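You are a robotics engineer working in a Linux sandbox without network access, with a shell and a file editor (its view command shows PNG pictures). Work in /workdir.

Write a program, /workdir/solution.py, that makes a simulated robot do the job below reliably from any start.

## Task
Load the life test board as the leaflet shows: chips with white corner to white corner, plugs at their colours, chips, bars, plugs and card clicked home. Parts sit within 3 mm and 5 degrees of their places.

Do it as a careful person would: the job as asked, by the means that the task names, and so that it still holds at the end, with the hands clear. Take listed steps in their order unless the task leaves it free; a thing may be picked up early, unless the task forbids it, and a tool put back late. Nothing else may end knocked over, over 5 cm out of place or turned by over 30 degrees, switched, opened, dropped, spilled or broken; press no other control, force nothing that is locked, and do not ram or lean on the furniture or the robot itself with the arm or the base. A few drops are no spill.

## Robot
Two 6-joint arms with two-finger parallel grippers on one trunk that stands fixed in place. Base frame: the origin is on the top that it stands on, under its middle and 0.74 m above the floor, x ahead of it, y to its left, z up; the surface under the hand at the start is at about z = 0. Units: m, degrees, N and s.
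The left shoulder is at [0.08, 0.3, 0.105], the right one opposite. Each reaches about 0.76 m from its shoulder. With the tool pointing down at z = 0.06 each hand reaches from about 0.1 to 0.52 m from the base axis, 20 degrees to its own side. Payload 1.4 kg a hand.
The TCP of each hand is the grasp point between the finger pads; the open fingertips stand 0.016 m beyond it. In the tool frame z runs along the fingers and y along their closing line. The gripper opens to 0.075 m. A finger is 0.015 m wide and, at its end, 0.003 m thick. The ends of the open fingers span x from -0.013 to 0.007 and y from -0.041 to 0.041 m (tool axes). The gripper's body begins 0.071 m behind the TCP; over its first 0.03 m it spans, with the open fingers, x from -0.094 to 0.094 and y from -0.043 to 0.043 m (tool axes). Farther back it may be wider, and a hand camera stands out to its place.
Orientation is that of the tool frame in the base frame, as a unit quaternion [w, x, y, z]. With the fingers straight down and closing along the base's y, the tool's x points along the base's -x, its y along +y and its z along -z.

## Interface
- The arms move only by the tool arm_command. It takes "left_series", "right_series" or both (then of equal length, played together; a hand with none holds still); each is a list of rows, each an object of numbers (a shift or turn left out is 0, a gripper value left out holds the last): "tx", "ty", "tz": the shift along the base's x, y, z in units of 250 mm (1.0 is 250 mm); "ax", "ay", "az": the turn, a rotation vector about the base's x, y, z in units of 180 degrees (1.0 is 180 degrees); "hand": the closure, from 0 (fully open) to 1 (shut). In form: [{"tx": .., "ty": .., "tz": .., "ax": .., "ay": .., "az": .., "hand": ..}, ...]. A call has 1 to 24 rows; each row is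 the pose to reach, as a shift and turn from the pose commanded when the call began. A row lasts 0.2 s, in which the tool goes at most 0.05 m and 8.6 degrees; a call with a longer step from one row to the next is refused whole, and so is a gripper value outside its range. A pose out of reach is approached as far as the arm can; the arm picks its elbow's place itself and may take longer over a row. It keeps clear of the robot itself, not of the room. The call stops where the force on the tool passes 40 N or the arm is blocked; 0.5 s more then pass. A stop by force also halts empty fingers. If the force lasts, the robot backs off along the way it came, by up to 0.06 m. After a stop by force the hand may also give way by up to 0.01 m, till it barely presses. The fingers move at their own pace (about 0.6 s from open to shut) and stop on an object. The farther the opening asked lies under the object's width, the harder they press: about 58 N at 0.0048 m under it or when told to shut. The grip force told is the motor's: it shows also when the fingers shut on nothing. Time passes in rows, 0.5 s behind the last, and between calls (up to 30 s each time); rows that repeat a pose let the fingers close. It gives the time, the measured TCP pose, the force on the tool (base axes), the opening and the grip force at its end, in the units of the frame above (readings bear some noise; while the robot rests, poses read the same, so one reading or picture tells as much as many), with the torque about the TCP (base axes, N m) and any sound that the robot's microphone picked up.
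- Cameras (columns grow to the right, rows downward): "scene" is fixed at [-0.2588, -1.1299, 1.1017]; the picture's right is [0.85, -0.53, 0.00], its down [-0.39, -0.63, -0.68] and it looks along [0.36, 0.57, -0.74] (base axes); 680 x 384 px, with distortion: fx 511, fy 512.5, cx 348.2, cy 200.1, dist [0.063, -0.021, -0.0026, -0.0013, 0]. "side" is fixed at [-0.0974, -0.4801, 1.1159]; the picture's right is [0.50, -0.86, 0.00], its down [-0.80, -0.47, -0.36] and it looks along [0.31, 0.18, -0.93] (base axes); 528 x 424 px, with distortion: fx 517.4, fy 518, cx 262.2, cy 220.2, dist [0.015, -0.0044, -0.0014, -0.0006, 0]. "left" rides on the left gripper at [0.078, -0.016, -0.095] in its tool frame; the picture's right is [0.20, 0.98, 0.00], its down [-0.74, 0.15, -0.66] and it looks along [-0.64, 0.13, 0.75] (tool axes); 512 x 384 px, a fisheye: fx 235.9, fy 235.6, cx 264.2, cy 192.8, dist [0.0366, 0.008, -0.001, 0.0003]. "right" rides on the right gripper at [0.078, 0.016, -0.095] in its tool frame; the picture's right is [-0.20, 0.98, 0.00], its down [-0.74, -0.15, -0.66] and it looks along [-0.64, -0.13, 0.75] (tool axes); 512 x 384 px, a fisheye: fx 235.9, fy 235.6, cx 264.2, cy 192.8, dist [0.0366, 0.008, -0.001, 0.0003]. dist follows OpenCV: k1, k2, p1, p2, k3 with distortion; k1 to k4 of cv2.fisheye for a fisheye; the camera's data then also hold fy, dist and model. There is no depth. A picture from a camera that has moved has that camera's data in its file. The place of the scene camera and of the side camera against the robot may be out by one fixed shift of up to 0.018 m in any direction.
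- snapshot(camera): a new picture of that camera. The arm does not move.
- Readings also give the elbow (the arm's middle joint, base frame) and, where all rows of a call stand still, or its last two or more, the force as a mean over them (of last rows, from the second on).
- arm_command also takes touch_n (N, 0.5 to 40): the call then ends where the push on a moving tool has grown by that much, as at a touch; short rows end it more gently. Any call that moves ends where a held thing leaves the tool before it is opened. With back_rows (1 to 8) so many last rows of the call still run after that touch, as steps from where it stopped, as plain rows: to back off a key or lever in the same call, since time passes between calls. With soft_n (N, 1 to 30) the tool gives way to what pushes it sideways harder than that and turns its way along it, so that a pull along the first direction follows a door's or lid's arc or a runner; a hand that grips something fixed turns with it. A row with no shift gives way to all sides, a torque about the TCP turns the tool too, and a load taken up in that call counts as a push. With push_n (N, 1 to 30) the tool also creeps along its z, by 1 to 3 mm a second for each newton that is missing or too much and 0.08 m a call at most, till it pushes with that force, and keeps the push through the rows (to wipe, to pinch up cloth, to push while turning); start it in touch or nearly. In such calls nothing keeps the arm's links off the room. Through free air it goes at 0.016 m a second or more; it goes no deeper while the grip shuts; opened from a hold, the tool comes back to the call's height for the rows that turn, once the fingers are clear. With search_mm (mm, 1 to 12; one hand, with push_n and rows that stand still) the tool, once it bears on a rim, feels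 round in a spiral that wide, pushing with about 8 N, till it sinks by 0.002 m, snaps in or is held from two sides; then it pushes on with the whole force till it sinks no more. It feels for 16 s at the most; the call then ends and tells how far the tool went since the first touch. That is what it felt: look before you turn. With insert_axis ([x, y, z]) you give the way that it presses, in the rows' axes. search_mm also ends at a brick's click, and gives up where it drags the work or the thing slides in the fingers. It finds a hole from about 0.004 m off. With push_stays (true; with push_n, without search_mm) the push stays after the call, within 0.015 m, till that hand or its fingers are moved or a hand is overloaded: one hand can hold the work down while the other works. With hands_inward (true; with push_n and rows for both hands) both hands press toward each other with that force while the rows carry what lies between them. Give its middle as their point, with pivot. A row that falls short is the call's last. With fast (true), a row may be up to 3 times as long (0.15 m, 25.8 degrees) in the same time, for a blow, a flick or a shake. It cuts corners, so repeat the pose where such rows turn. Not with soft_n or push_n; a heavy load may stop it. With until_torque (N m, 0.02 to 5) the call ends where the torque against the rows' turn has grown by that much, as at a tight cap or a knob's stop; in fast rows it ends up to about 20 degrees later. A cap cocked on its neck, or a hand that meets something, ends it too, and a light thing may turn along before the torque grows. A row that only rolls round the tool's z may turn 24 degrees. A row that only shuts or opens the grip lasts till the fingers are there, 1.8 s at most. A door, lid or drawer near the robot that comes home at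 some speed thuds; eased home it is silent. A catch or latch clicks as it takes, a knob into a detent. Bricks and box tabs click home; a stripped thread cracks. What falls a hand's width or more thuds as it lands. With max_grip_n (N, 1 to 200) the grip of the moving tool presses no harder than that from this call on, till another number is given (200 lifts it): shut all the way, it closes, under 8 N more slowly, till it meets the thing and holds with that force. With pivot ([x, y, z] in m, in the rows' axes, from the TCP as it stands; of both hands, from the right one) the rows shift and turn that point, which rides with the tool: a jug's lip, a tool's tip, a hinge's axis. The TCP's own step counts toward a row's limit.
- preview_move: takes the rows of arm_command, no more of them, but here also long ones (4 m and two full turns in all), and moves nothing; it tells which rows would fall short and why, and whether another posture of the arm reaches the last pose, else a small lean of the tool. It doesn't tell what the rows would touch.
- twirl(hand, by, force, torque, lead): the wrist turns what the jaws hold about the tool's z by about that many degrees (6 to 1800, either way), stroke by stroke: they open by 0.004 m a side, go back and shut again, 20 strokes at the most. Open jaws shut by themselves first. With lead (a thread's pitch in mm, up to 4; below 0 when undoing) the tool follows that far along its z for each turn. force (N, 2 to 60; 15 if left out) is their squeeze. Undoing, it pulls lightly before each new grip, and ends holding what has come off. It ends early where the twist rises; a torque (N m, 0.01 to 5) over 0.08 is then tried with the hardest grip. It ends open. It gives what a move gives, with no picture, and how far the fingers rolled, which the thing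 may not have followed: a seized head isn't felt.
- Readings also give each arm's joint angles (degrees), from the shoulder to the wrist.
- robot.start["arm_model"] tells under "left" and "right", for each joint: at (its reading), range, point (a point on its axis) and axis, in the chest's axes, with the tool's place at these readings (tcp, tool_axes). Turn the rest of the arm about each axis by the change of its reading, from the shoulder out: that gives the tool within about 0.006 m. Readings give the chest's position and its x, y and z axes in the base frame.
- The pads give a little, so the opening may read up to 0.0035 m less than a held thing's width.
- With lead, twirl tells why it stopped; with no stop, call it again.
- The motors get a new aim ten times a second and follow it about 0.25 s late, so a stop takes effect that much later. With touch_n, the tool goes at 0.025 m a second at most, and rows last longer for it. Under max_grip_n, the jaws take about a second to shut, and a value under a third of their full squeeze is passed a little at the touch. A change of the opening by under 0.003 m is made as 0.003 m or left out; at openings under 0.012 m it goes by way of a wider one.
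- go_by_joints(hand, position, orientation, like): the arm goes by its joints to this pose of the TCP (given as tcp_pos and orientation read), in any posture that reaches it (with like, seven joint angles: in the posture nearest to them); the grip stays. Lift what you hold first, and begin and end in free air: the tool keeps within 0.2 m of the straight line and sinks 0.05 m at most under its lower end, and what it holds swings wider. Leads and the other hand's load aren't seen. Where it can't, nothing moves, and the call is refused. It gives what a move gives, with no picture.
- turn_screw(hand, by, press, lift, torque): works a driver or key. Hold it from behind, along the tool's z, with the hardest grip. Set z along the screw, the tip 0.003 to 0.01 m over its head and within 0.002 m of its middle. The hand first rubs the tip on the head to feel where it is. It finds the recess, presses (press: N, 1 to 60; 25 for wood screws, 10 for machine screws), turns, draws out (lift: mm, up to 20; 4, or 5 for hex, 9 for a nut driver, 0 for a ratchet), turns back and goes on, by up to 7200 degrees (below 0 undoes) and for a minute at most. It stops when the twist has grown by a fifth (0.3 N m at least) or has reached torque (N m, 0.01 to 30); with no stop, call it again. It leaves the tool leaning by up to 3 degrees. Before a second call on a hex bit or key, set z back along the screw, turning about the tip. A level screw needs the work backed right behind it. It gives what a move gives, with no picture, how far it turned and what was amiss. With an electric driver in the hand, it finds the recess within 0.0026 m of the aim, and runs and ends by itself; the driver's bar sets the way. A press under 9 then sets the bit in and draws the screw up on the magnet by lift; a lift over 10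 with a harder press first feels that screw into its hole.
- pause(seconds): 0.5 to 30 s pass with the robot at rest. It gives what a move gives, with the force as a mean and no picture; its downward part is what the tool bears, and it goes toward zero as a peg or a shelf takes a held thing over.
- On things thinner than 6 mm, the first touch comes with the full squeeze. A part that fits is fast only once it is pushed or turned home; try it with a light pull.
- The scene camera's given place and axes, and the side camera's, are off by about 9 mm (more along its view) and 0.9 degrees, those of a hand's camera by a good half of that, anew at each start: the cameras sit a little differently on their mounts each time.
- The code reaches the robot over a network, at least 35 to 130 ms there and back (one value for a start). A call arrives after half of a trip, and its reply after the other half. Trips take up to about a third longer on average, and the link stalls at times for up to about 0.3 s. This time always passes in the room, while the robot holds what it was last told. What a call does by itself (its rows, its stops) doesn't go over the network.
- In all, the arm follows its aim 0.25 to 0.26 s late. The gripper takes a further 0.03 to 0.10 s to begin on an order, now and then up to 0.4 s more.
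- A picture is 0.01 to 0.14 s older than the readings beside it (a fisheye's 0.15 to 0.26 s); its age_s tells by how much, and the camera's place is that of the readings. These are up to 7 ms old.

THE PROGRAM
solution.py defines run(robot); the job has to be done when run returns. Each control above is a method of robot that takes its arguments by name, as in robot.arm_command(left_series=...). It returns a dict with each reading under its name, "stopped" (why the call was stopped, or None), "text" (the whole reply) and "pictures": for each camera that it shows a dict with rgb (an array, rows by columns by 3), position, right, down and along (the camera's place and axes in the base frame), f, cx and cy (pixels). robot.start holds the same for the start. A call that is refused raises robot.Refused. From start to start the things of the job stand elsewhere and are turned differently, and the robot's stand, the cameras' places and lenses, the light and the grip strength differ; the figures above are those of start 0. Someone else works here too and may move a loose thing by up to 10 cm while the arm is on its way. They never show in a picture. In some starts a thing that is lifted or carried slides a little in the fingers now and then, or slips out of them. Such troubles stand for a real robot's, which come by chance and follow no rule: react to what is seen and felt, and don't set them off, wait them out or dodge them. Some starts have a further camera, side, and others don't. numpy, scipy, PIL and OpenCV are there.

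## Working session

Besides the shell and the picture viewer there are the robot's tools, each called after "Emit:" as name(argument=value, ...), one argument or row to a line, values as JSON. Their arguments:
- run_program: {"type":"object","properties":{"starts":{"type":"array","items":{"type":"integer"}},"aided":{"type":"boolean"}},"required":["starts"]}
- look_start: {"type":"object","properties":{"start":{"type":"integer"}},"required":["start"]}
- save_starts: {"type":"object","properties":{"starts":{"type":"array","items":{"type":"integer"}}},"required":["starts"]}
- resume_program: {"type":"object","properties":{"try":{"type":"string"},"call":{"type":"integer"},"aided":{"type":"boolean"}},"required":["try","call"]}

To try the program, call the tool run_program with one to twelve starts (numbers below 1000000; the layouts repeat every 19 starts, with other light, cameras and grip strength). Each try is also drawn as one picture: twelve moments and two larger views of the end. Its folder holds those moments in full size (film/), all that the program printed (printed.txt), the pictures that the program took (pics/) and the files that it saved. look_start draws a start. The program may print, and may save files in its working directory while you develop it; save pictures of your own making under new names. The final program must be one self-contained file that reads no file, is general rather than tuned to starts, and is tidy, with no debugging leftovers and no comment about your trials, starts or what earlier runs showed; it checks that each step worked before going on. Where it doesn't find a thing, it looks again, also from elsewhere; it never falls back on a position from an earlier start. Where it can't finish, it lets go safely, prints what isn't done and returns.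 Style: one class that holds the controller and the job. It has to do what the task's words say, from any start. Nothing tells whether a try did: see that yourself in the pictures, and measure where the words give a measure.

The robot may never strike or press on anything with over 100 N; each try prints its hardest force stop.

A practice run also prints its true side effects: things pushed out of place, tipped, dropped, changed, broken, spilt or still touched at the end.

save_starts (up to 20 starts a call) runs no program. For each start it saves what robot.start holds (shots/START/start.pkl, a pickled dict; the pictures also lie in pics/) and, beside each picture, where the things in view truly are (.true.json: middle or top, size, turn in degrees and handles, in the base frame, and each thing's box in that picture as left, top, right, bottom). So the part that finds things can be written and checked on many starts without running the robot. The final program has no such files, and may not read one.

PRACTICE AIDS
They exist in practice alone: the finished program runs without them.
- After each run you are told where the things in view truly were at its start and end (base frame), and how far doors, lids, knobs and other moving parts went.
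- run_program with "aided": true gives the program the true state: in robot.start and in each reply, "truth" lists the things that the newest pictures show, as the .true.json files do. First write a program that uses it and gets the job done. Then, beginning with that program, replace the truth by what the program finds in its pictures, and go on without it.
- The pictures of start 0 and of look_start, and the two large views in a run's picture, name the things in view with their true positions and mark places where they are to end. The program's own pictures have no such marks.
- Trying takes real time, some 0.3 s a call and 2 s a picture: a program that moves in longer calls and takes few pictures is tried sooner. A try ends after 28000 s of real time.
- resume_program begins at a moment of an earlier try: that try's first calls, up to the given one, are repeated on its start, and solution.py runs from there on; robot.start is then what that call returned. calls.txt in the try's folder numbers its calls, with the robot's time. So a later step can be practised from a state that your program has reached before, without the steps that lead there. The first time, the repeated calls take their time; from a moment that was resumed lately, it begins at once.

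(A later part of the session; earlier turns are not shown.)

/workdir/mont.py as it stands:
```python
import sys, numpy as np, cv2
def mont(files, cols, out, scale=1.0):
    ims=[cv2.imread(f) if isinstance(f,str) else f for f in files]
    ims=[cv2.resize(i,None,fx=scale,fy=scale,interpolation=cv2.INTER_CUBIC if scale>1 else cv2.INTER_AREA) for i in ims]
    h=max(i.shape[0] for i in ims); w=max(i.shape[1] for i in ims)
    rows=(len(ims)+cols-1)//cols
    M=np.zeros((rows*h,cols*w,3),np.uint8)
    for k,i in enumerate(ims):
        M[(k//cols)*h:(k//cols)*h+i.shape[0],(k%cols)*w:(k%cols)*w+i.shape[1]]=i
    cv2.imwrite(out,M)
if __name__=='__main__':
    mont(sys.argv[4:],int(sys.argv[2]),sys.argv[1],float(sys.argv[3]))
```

View /workdir/tmp/a.png

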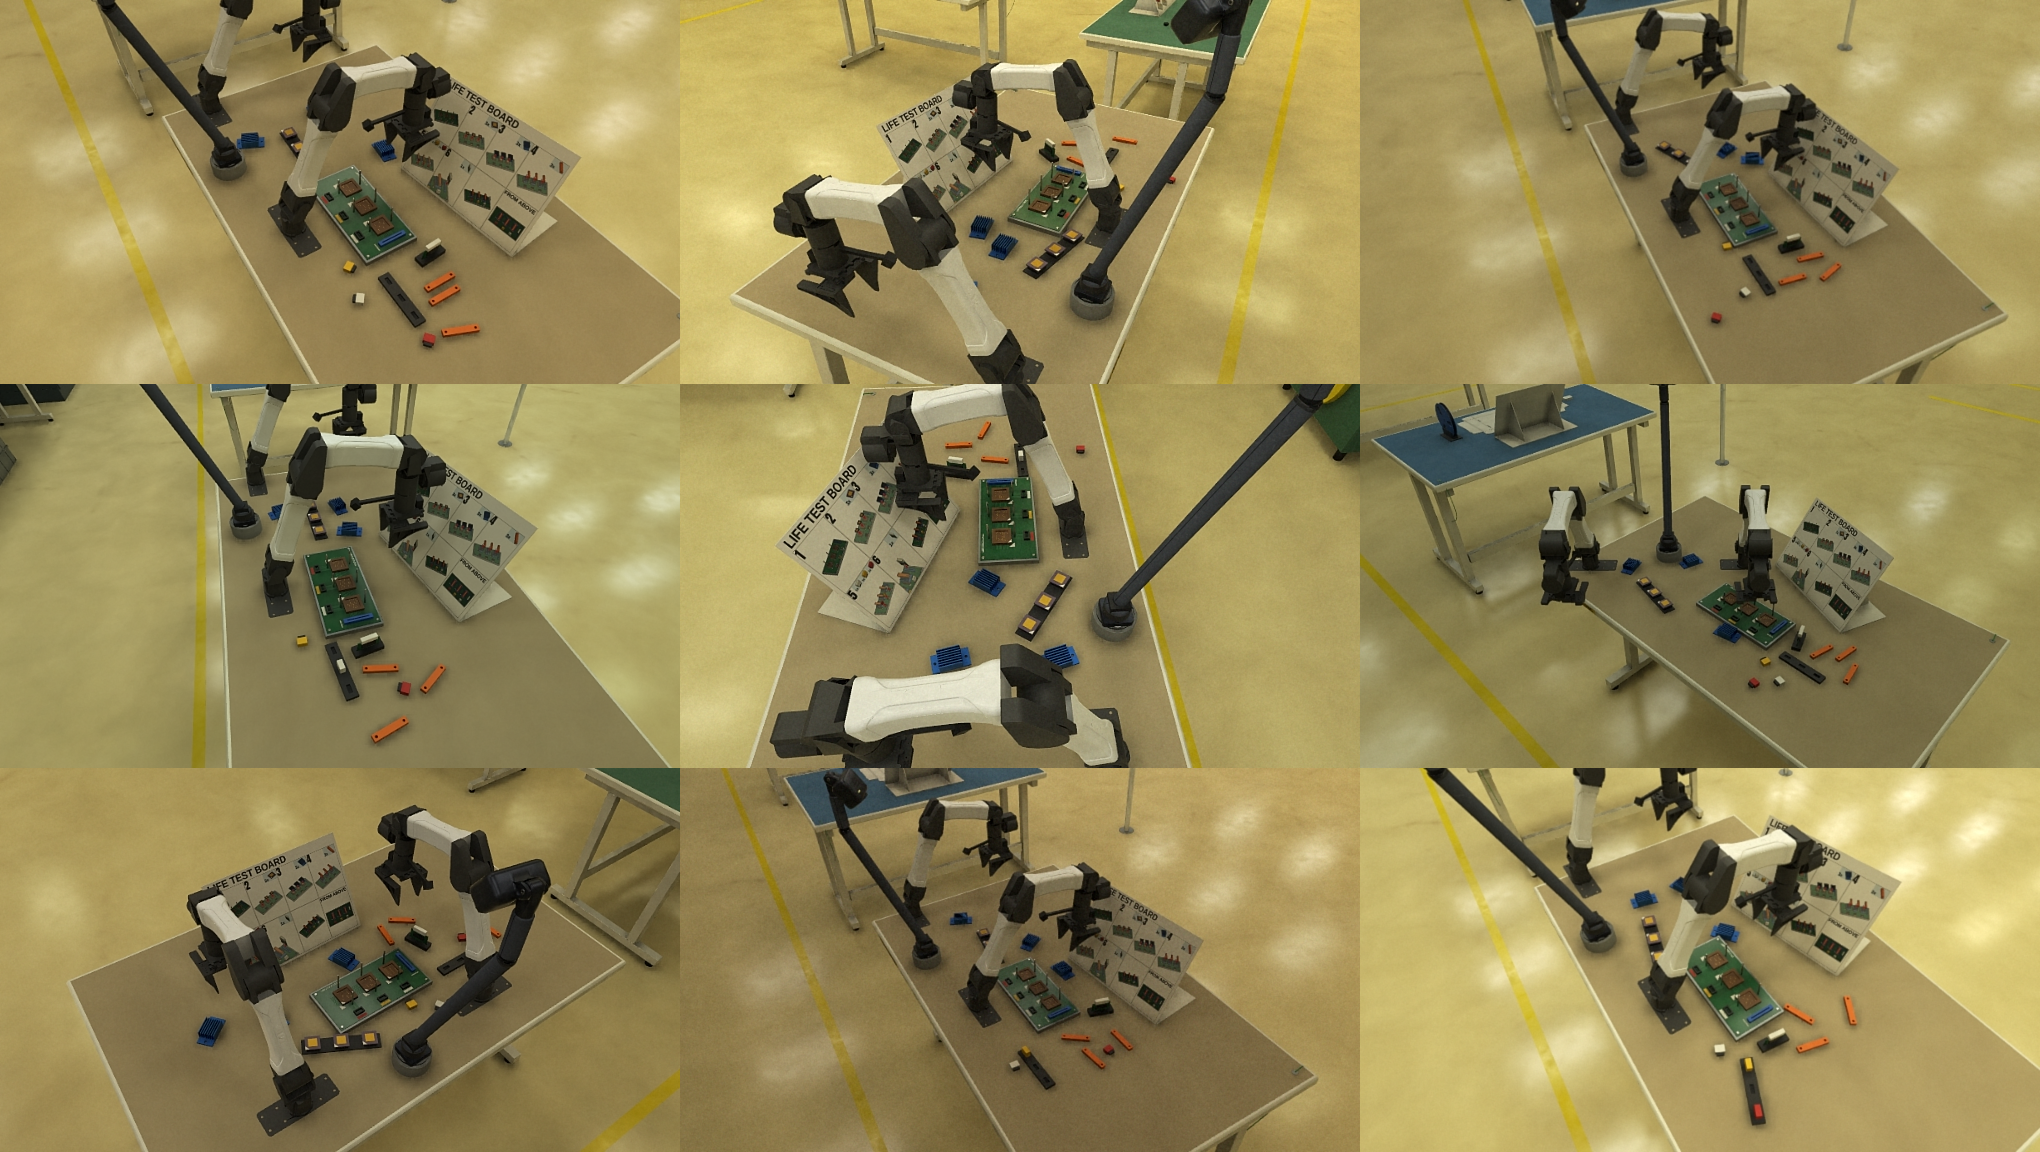

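View /workdir/tmp/b.png

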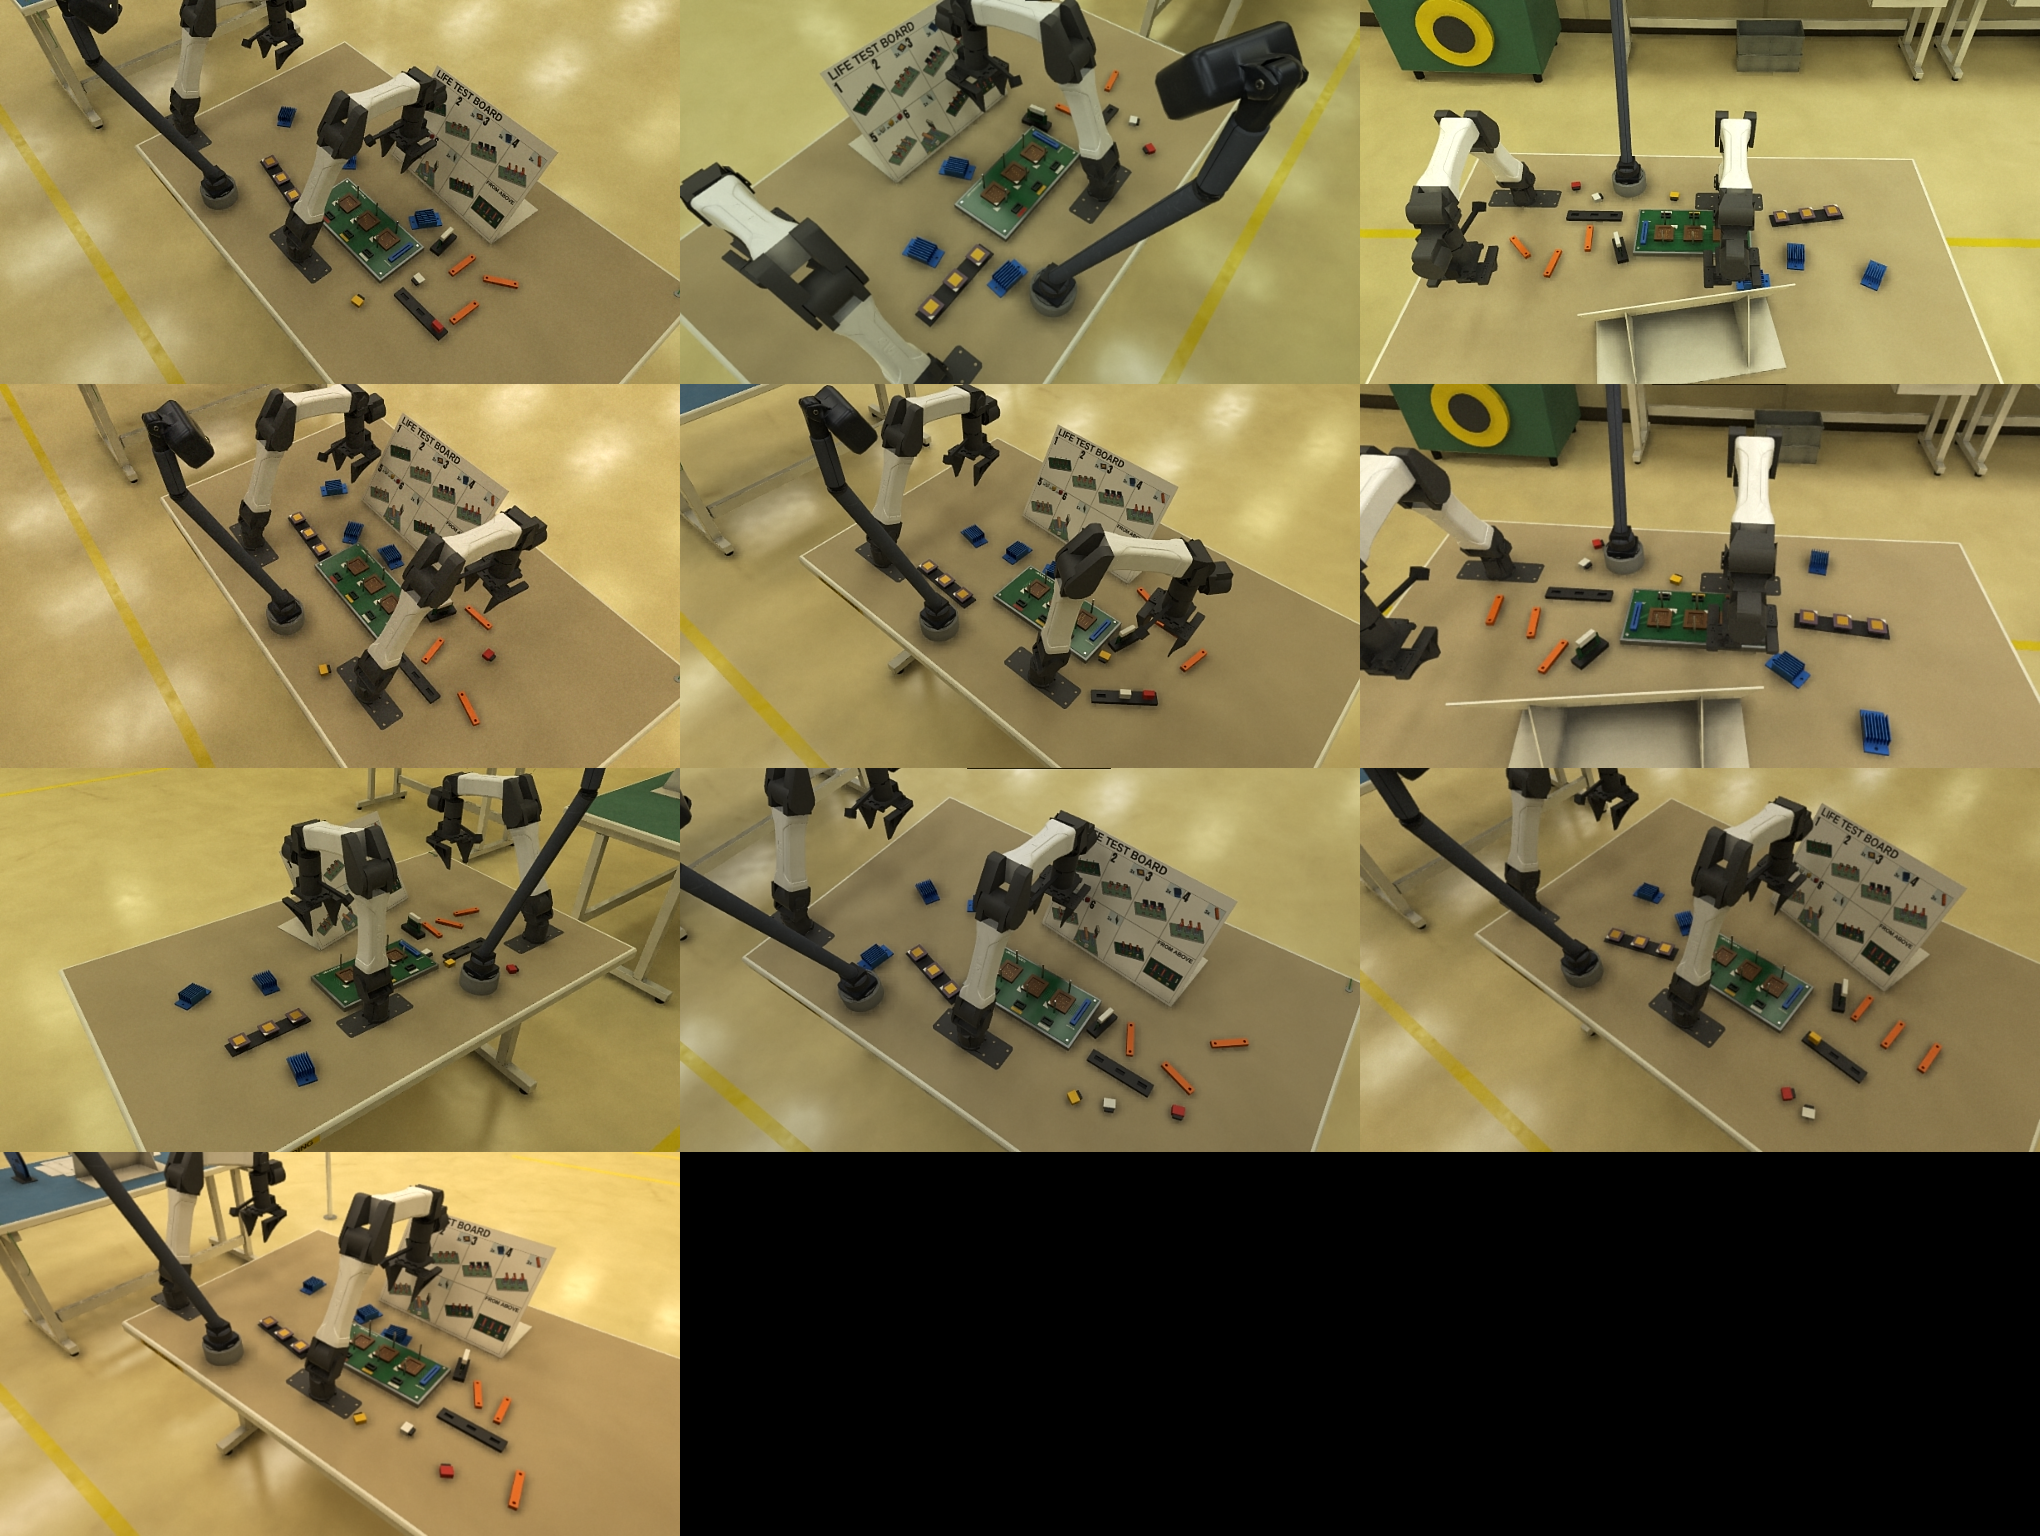

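View /workdir/tmp/c.png

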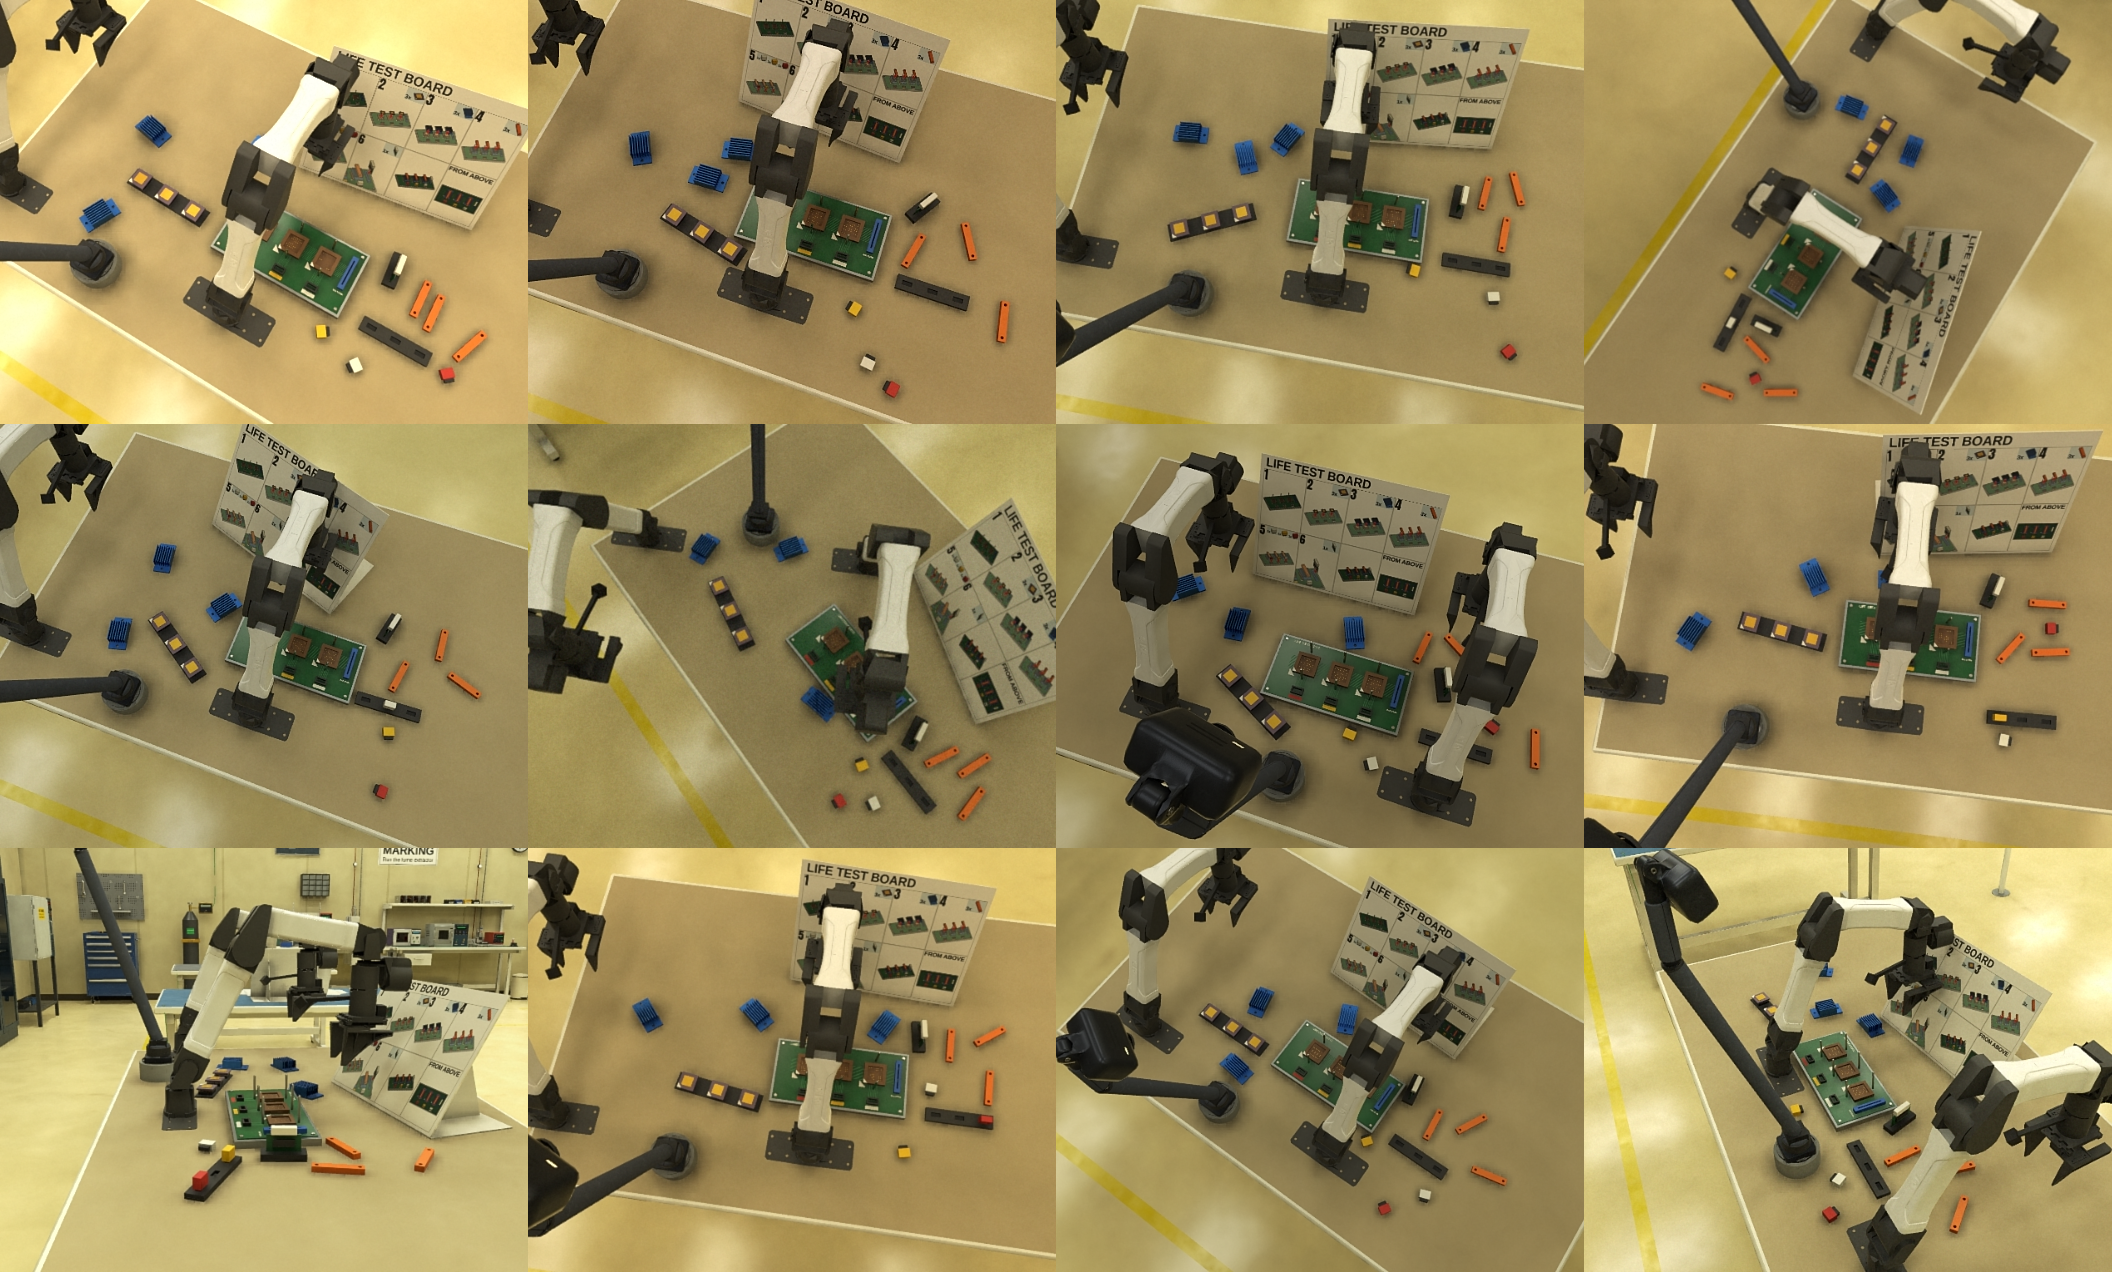

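```bash
cd /workdir; cat > truth.py <<'E'
import json,glob,sys
def truth(s):
    T={}
    for f in glob.glob(f'shots/{s}/pics/*.true.json'):
        for t in json.load(open(f))['things']:
            T[(t['name'],tuple(t['centre']))]=t
    return [T[k] for k in sorted(T)]
if __name__=='__main__':
  for s in range(19):
    print('---',s)
    T=truth(s)
    last=None;line=''
    for t in T:
        n=t['name'].replace(' load plug','').replace('ceramic ','').replace('board ','')
        if n!=last: line+=' | '+n+':'
        last=n
        c=t['centre']
        line+=f" ({c[0]*1000:.0f},{c[1]*1000:.0f},y{t['yaw']:.0f}"+(f",t{t['tilt']}" if t['tilt'] else '')+")"
    print(line)
  names={}
  for s in range(19):
    for t in truth(s): names.setdefault(t['name'],set()).add((tuple(t['size']),tuple(t['foot_top_z']),tuple(k for k in t if k not in('name','centre','size','yaw','tilt','foot_top_z','box'))))
  for n in names: print(n,names[n])
E
python3 truth.py
```

```text
--- 0
 | leaflet: (560,-460,y-82) | card block: (318,-569,y-85) | chip: (213,-113,y-92) (216,-38,y-92) (219,37,y-92) | chip stand: (216,-38,y-92) | clamp bar: (248,-774,y-112) (275,-682,y-90) (289,-646,y-89) | heat sink: (100,72,y66) (345,92,y-12) (438,-177,y173) | pattern card: (318,-570,y-85,t3) | red: (170,-757,y131,t90) | white: (91,-583,y52,t90) | yellow: (121,-496,y-147,t90)
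--- 1
 | leaflet: (571,-291,y-95) | card block: (362,-569,y-123) | chip: (127,-196,y-104) (145,-123,y-104) (163,-50,y-104) | chip stand: (145,-123,y-104) | clamp bar: (167,-790,y-85) (258,-575,y-104) (318,-685,y-66) | heat sink: (275,-83,y1) (298,98,y-61) (366,-128,y-168) | pattern card: (361,-571,y-123,t3) | red: (-38,-602,y-11,t90) | white: (-3,-546,y-97,t90) | yellow: (92,-486,y-14,t90)
--- 2
 | leaflet: (554,-431,y-84) | card block: (327,-581,y-95) | chip: (146,63,y-65) (177,-5,y-65) (209,-73,y-65) | chip stand: (177,-5,y-65) | clamp bar: (263,-694,y-96) (360,-643,y-98) (384,-717,y-72) | heat sink: (357,-51,y-67) (395,101,y-175) (422,-143,y62) | pattern card: (327,-582,y-95,t3) | red: (-6,-723,y136,t90) | white: (108,-679,y101,t90) | yellow: (141,-492,y-9,t90)
--- 3
 | leaflet: (566,-328,y-78) | card block: (257,-567,y-82) | chip: (235,-10,y-90) (235,65,y-90) (236,-85,y-90) | chip stand: (235,-10,y-90) | clamp bar: (243,-772,y104) (270,-631,y-103) (382,-688,y123) | heat sink: (125,62,y-80) (332,45,y11) (337,-102,y-110) | pattern card: (257,-568,y-82,t3) | red: (305,-693,y58,t90) | white: (177,-607,y-84) | yellow: (100,-500,y-3,t90)
--- 4
 | leaflet: (539,-235,y-111) | card block: (386,-550,y-104) | chip: (113,-123,y-124) (155,-61,y-124) (197,1,y-124) | chip stand: (155,-61,y-124) | clamp bar: (272,-606,y-101) (305,-760,y160) (389,-686,y-89) | heat sink: (138,88,y105) (298,-132,y55) (379,73,y102) | pattern card: (386,-552,y-104,t3) | red: (-5,-633,y-5,t90) | white: (189,-600,y-87) | yellow: (126,-618,y109,t90)
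--- 5
 | card block: (493,443,y67) | chip: (185,-82,y33) (248,-41,y33) (311,0,y33) | chip stand: (248,-41,y33) | clamp bar: (540,508,y32) (549,584,y38) (633,580,y56) | heat sink: (49,87,y-150) (77,-143,y-113) (453,211,y146) | pattern card: (494,444,y67,t3) | plug carrier: (605,435,y45) | red: (670,279,y-143,t90) | white: (664,356,y-149,t90) | yellow: (581,323,y118,t90)
--- 6
 | leaflet: (559,37,y-89) | card block: (310,-279,y-72) | chip: (106,55,y-118) (141,121,y-118) (177,187,y-118) | clamp bar: (228,-500,y97) (390,-215,y-99) (412,-296,y-36) | heat sink: (314,227,y-84) (368,386,y-139) (378,-48,y-69) | pattern card: (311,-280,y-72,t3) | plug carrier: (180,-335,y-90) | red: (249,-404,y-116,t90) | white: (85,-171,y29,t90) | yellow: (137,-110,y-95,t90)
--- 7
 | leaflet: (562,-448,y-83) | card block: (382,-532,y-107) | chip: (217,-123,y-99) (228,-49,y-99) (239,25,y-99) | chip stand: (228,-49,y-99) | clamp bar: (250,-586,y53) (251,-678,y-172) (365,-665,y-178) | heat sink: (205,159,y-116) (368,-108,y-59) (385,-303,y-175) | pattern card: (381,-533,y-107,t3) | red: (307,-679,y-175,t90) | white: (37,-587,y174,t90) | yellow: (86,-566,y-88)
--- 8
 | leaflet: (575,-273,y-77) | card block: (242,-560,y-97) | chip: (119,-165,y-106) (140,-94,y-106) (162,-22,y-106) | chip stand: (140,-94,y-106) | clamp bar: (322,-623,y-103) (352,-535,y-159) (477,-601,y-33) | heat sink: (195,83,y79) (339,70,y21) (346,-187,y-141) | pattern card: (241,-562,y-97,t3) | red: (98,-680,y-115) | white: (111,-508,y154,t90) | yellow: (146,-581,y-115)
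--- 9
 | leaflet: (575,-408,y-93) | card block: (372,-530,y-84) | chip: (156,-143,y-99) (168,-68,y-99) (179,6,y-99) | chip stand: (168,-68,y-99) | clamp bar: (264,-703,y-93) (361,-609,y88) (398,-705,y36) | heat sink: (341,145,y129) (379,-125,y138) (390,-445,y-120) | pattern card: (373,-532,y-84,t3) | red: (180,-690,y-90) | white: (240,-566,y85,t90) | yellow: (85,-512,y-79,t90)
--- 10
 | leaflet: (563,-221,y-93) | card block: (320,-382,y-81) | chip: (185,30,y-90) (185,105,y-90) (185,180,y-90) | chip stand: (185,105,y-90) | clamp bar: (241,-651,y-168) (271,-473,y-85) (329,-550,y-117) | heat sink: (102,28,y-7) (293,95,y103) (389,-129,y-67) | pattern card: (321,-383,y-81,t3) | red: (27,-485,y-33,t90) | white: (107,-549,y111,t90) | yellow: (139,-358,y-36,t90)
--- 11
 | leaflet: (525,198,y-80) | card block: (255,5,y-72) | chip: (107,595,y-80) (120,521,y-80) (132,447,y-80) | clamp bar: (214,-87,y-85) (248,-265,y-47) (300,-166,y-99) | heat sink: (264,476,y-95) (321,673,y-119) (350,358,y3) | pattern card: (255,3,y-72,t3) | plug carrier: (130,-85,y-90) | red: (13,-160,y-78,t90) | white: (57,-88,y32,t90) | yellow: (50,138,y-96,t90)
--- 12
 | card block: (358,-226,y-102) | chip: (208,148,y-94) (212,222,y-94) (217,297,y-94) | chip stand: (212,222,y-94) | clamp bar: (231,-474,y164) (264,-304,y-73) (431,-294,y-176) | heat sink: (331,156,y128) (367,14,y-8) (389,351,y-115) | pattern card: (357,-227,y-102,t3) | plug carrier: (180,-335,y-90) | red: (373,-398,y-171,t90) | white: (137,-232,y147,t90) | yellow: (2,-191,y-109,t90)
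--- 13
 | card block: (280,-394,y-108) | chip: (108,23,y-94) (113,98,y-94) (117,173,y-94) | chip stand: (113,98,y-94) | clamp bar: (348,-560,y80) (394,-462,y178) (445,-366,y160) | heat sink: (304,174,y-12) (338,27,y-93) (355,-115,y-163) | pattern card: (280,-396,y-108,t3) | plug carrier: (143,-486,y-51) | red: (177,-529,y-51) | white: (143,-486,y-51) | yellow: (203,-385,y100,t90)
--- 14
 | leaflet: (508,107,y-83) | card block: (301,-17,y-123) | chip: (175,456,y-96) (183,530,y-96) (190,605,y-96) | chip stand: (183,530,y-96) | clamp bar: (193,-262,y95) (225,-163,y99) (315,-92,y-108) | heat sink: (-31,502,y80) (314,401,y141) (442,554,y-95) | pattern card: (300,-18,y-123,t3) | red: (-59,-82,y26,t90) | white: (25,-96,y-30,t90) | yellow: (62,141,y70,t90)
--- 15
 | leaflet: (509,78,y-77) | card block: (292,-23,y-91) | chip: (152,474,y-90) (152,549,y-90) (152,624,y-90) | chip stand: (152,549,y-90) | clamp bar: (260,-144,y-62) (264,-74,y-96) (280,-237,y-15) | heat sink: (8,546,y78) (324,468,y-94) (380,646,y-157) | pattern card: (292,-24,y-91,t3) | red: (-14,-119,y155,t90) | white: (176,25,y95,t90) | yellow: (108,4,y-91,t90)
--- 16
 | leaflet: (524,-461,y-96) | card block: (266,-541,y-102) | chip: (130,-178,y-105) (149,-105,y-105) (169,-33,y-105) | chip stand: (149,-105,y-105) | clamp bar: (243,-748,y-19) (269,-616,y-65) (392,-813,y-141) | heat sink: (98,55,y82) (360,103,y-27) (409,-63,y34) | pattern card: (266,-542,y-102,t3) | red: (169,-782,y109,t90) | white: (98,-652,y115,t90) | yellow: (72,-580,y-122,t90)
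--- 17
 | leaflet: (564,-472,y-103) | card block: (335,-574,y-66) | chip: (136,16,y-72) (159,-55,y-72) (183,-126,y-72) | chip stand: (159,-55,y-72) | clamp bar: (313,-811,y85) (319,-722,y-96) (342,-633,y-94) | heat sink: (298,-102,y146) (320,62,y13) (430,-64,y-56) | pattern card: (336,-575,y-66,t3) | red: (44,-604,y-136,t90) | white: (36,-657,y-66,t90) | yellow: (189,-584,y-95)
--- 18
 | leaflet: (559,-383,y-93) | card block: (342,-528,y-73) | chip: (139,-149,y-98) (150,-75,y-98) (161,-1,y-98) | chip stand: (150,-75,y-98) | clamp bar: (99,-771,y102) (277,-666,y-84) (288,-599,y-62) | heat sink: (352,-317,y13) (384,-193,y-107) (401,46,y-89) | pattern card: (343,-529,y-73,t3) | red: (49,-645,y-55,t90) | white: (89,-529,y-179,t90) | yellow: (46,-424,y-34,t90)
board leaflet {((0.42, 0.193, 0.265), (0.0, 0.265), ())}
card block {((0.03, 0.08, 0.014), (0.0, 0.014), ())}
ceramic chip {((0.04, 0.04, 0.009), (0.012, 0.021), ())}
chip stand {((0.21, 0.044, 0.012), (0.0, 0.012), ())}
clamp bar {((0.016, 0.086, 0.011), (0.0, 0.011), ())}
heat sink {((0.044, 0.086, 0.026), (0.0, 0.026), ())}
pattern card {((0.012, 0.06, 0.056), (0.004, 0.06), ())}
red load plug {((0.026, 0.014, 0.028), (0.0, 0.014), ()), ((0.026, 0.014, 0.028), (0.004, 0.032), ())}
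white load plug {((0.026, 0.014, 0.028), (0.0, 0.014), ()), ((0.026, 0.014, 0.028), (0.004, 0.032), ())}
yellow load plug {((0.026, 0.014, 0.028), (0.0, 0.014), ()), ((0.026, 0.014, 0.028), (0.004, 0.032), ())}
plug carrier {((0.156, 0.032, 0.01), (0.0, 0.01), ())}
```

Emit:
look_start(
  start=6,
)

```text
t: 0.0
left_tcp_pos: [0.3976, 0.2949, 0.1167]
left_orientation: [-0.005, -0.001, 1.0, -0.004]
left_wrist_force: [0.3, 0.5, -0.7]
left_ft_torque: [0.01, 0.01, 0.01]
left_width: 0.0749
left_finger_force: 0.1
left_joint angles: [0.5, 25.1, 0.0, 75.8, 79.6, 89.5, 0.6]
left_elbow: [0.1921, 0.2989, 0.3439]
right_tcp_pos: [0.3962, -0.2947, 0.1223]
right_orientation: [-0.016, 0.002, 1.0, 0.006]
right_wrist_force: [-0.1, 0.2, 0.1]
right_ft_torque: [0.02, 0.0, 0.0]
right_width: 0.0749
right_finger_force: 0.0
right_joint angles: [0.5, 26.1, 0.0, 73.4, 82.3, 89.3, 0.6]
right_elbow: [0.1959, -0.2989, 0.3421]
chest position: [-0.0001, 0.0001, 0.1052]
chest axes: [[1.0, 0.0, 0.0], [0.0, 1.0, 0.0], [0.0, 0.0, 1.0]]
pictures: runs/002_start6/pics/000_scene.png, runs/002_start6/pics/000_right.png, runs/002_start6/pics/000_left.png, runs/002_start6/pics/000_side.png
```

View /workdir/runs/002_start6/pics/000_side.png

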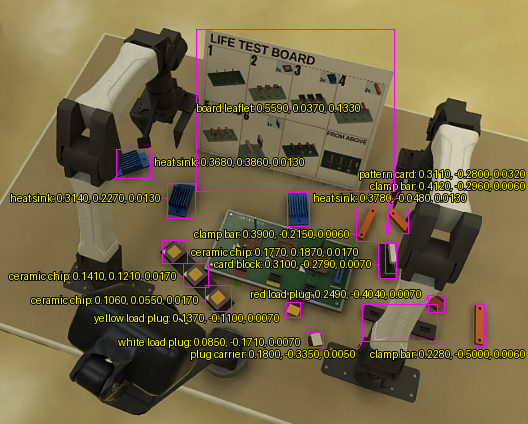

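```bash
cd /workdir; python3 mont.py tmp/a.png 4 1 shots/{0,1,2,3,4,5,6,7,8,9,10,11}/pics/000_right.png;  python3 mont.py tmp/b.png 4 1 shots/{12,13,14,15,16,17,18}/pics/000_side.png shots/{5,11,14,15,12}/pics/000_left.png; python3 - <<'E'
import pickle
for s in range(19):
    d=pickle.load(open(f'shots/{s}/start.pkl','rb'))
    print(s,list(d['pictures']),[ (c,p['rgb'].shape[:2],round(p['f'])) for c,p in d['pictures'].items()], d['left_tcp_pos'],d['right_tcp_pos'], d['arm_model']['left']['point'][0])
E
```

```text
0 ['scene', 'right', 'left', 'side'] [('scene', (384, 680), 511), ('right', (384, 512), 236), ('left', (384, 512), 236), ('side', (424, 528), 517)] [0.3985, 0.2936, 0.1045] [0.3941, -0.2951, 0.1249] [0.06, 0.3, -0.0409]
1 ['scene', 'right', 'left', 'side'] [('scene', (384, 680), 525), ('right', (384, 512), 236), ('left', (384, 512), 236), ('side', (424, 528), 532)] [0.3977, 0.2946, 0.1041] [0.3956, -0.2943, 0.1234] [0.06, 0.3, -0.0409]
2 ['scene', 'right', 'left', 'side'] [('scene', (384, 680), 525), ('right', (384, 512), 236), ('left', (384, 512), 236), ('side', (424, 528), 498)] [0.3975, 0.2943, 0.1094] [0.3987, -0.2945, 0.1195] [0.06, 0.3, -0.0409]
3 ['scene', 'right', 'left', 'side'] [('scene', (384, 680), 355), ('right', (384, 512), 236), ('left', (384, 512), 236), ('side', (424, 528), 564)] [0.3994, 0.2946, 0.1155] [0.3954, -0.2942, 0.1281] [0.06, 0.3, -0.0409]
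4 ['scene', 'right', 'left', 'side'] [('scene', (384, 680), 410), ('right', (384, 512), 236), ('left', (384, 512), 236), ('side', (424, 528), 472)] [0.3975, 0.2946, 0.1189] [0.3936, -0.2944, 0.1242] [0.06, 0.3, -0.0409]
5 ['scene', 'right', 'left', 'side'] [('scene', (384, 680), 525), ('right', (384, 512), 236), ('left', (384, 512), 236), ('side', (424, 528), 447)] [0.3976, 0.2942, 0.1154] [0.3986, -0.2938, 0.1203] [0.06, 0.3, -0.0409]
6 ['scene', 'right', 'left', 'side'] [('scene', (384, 680), 525), ('right', (384, 512), 236), ('left', (384, 512), 236), ('side', (424, 528), 512)] [0.3976, 0.2949, 0.1167] [0.3962, -0.2947, 0.1223] [0.06, 0.3, -0.0409]
7 ['scene', 'right', 'left', 'side'] [('scene', (384, 680), 525), ('right', (384, 512), 236), ('left', (384, 512), 236), ('side', (424, 528), 480)] [0.397, 0.2954, 0.1103] [0.3998, -0.295, 0.124] [0.06, 0.3, -0.0409]
8 ['scene', 'right', 'left', 'side'] [('scene', (384, 680), 366), ('right', (384, 512), 236), ('left', (384, 512), 236), ('side', (424, 528), 579)] [0.3958, 0.294, 0.1153] [0.399, -0.2954, 0.1204] [0.06, 0.3, -0.0409]
9 ['scene', 'right', 'left', 'side'] [('scene', (384, 680), 525), ('right', (384, 512), 236), ('left', (384, 512), 236), ('side', (424, 528), 492)] [0.3973, 0.2948, 0.1154] [0.3983, -0.2941, 0.12] [0.06, 0.3, -0.0409]
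10 ['scene', 'right', 'left', 'side'] [('scene', (384, 680), 449), ('right', (384, 512), 236), ('left', (384, 512), 236), ('side', (424, 528), 579)] [0.3977, 0.2942, 0.1155] [0.3975, -0.2943, 0.1204] [0.06, 0.3, -0.0409]
11 ['scene', 'right', 'left', 'side'] [('scene', (384, 680), 525), ('right', (384, 512), 236), ('left', (384, 512), 236), ('side', (424, 528), 579)] [0.3936, 0.2942, 0.1158] [0.3981, -0.2951, 0.1201] [0.06, 0.3, -0.0409]
12 ['scene', 'right', 'left', 'side'] [('scene', (384, 680), 525), ('right', (384, 512), 236), ('left', (384, 512), 236), ('side', (424, 528), 532)] [0.3953, 0.2941, 0.1157] [0.3981, -0.2945, 0.12] [0.06, 0.3, -0.0409]
13 ['scene', 'right', 'left', 'side'] [('scene', (384, 680), 525), ('right', (384, 512), 236), ('left', (384, 512), 236), ('side', (424, 528), 500)] [0.3984, 0.2948, 0.116] [0.2443, -0.4903, 0.1197] [0.06, 0.3, -0.0409]
14 ['scene', 'right', 'left', 'side'] [('scene', (384, 680), 472), ('right', (384, 512), 236), ('left', (384, 512), 236), ('side', (424, 528), 579)] [0.3075, 0.2953, 0.1182] [0.398, -0.2948, 0.1204] [0.06, 0.3, -0.0409]
15 ['scene', 'right', 'left', 'side'] [('scene', (384, 680), 525), ('right', (384, 512), 236), ('left', (384, 512), 236), ('side', (424, 528), 453)] [0.3053, 0.2956, 0.1335] [0.3977, -0.295, 0.1198] [0.06, 0.3, -0.0409]
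16 ['scene', 'right', 'left', 'side'] [('scene', (384, 680), 472), ('right', (384, 512), 236), ('left', (384, 512), 236), ('side', (424, 528), 579)] [0.3976, 0.2949, 0.1157] [0.3989, -0.2951, 0.1201] [0.06, 0.3, -0.0409]
17 ['scene', 'right', 'left', 'side'] [('scene', (384, 680), 438), ('right', (384, 512), 236), ('left', (384, 512), 236), ('side', (424, 528), 531)] [0.3987, 0.2941, 0.1168] [0.3962, -0.2951, 0.1213] [0.06, 0.3, -0.0409]
18 ['scene', 'right', 'left', 'side'] [('scene', (384, 680), 419), ('right', (384, 512), 236), ('left', (384, 512), 236), ('side', (424, 528), 570)] [0.3961, 0.295, 0.1133] [0.4007, -0.2946, 0.1197] [0.06, 0.3, -0.0409]
```

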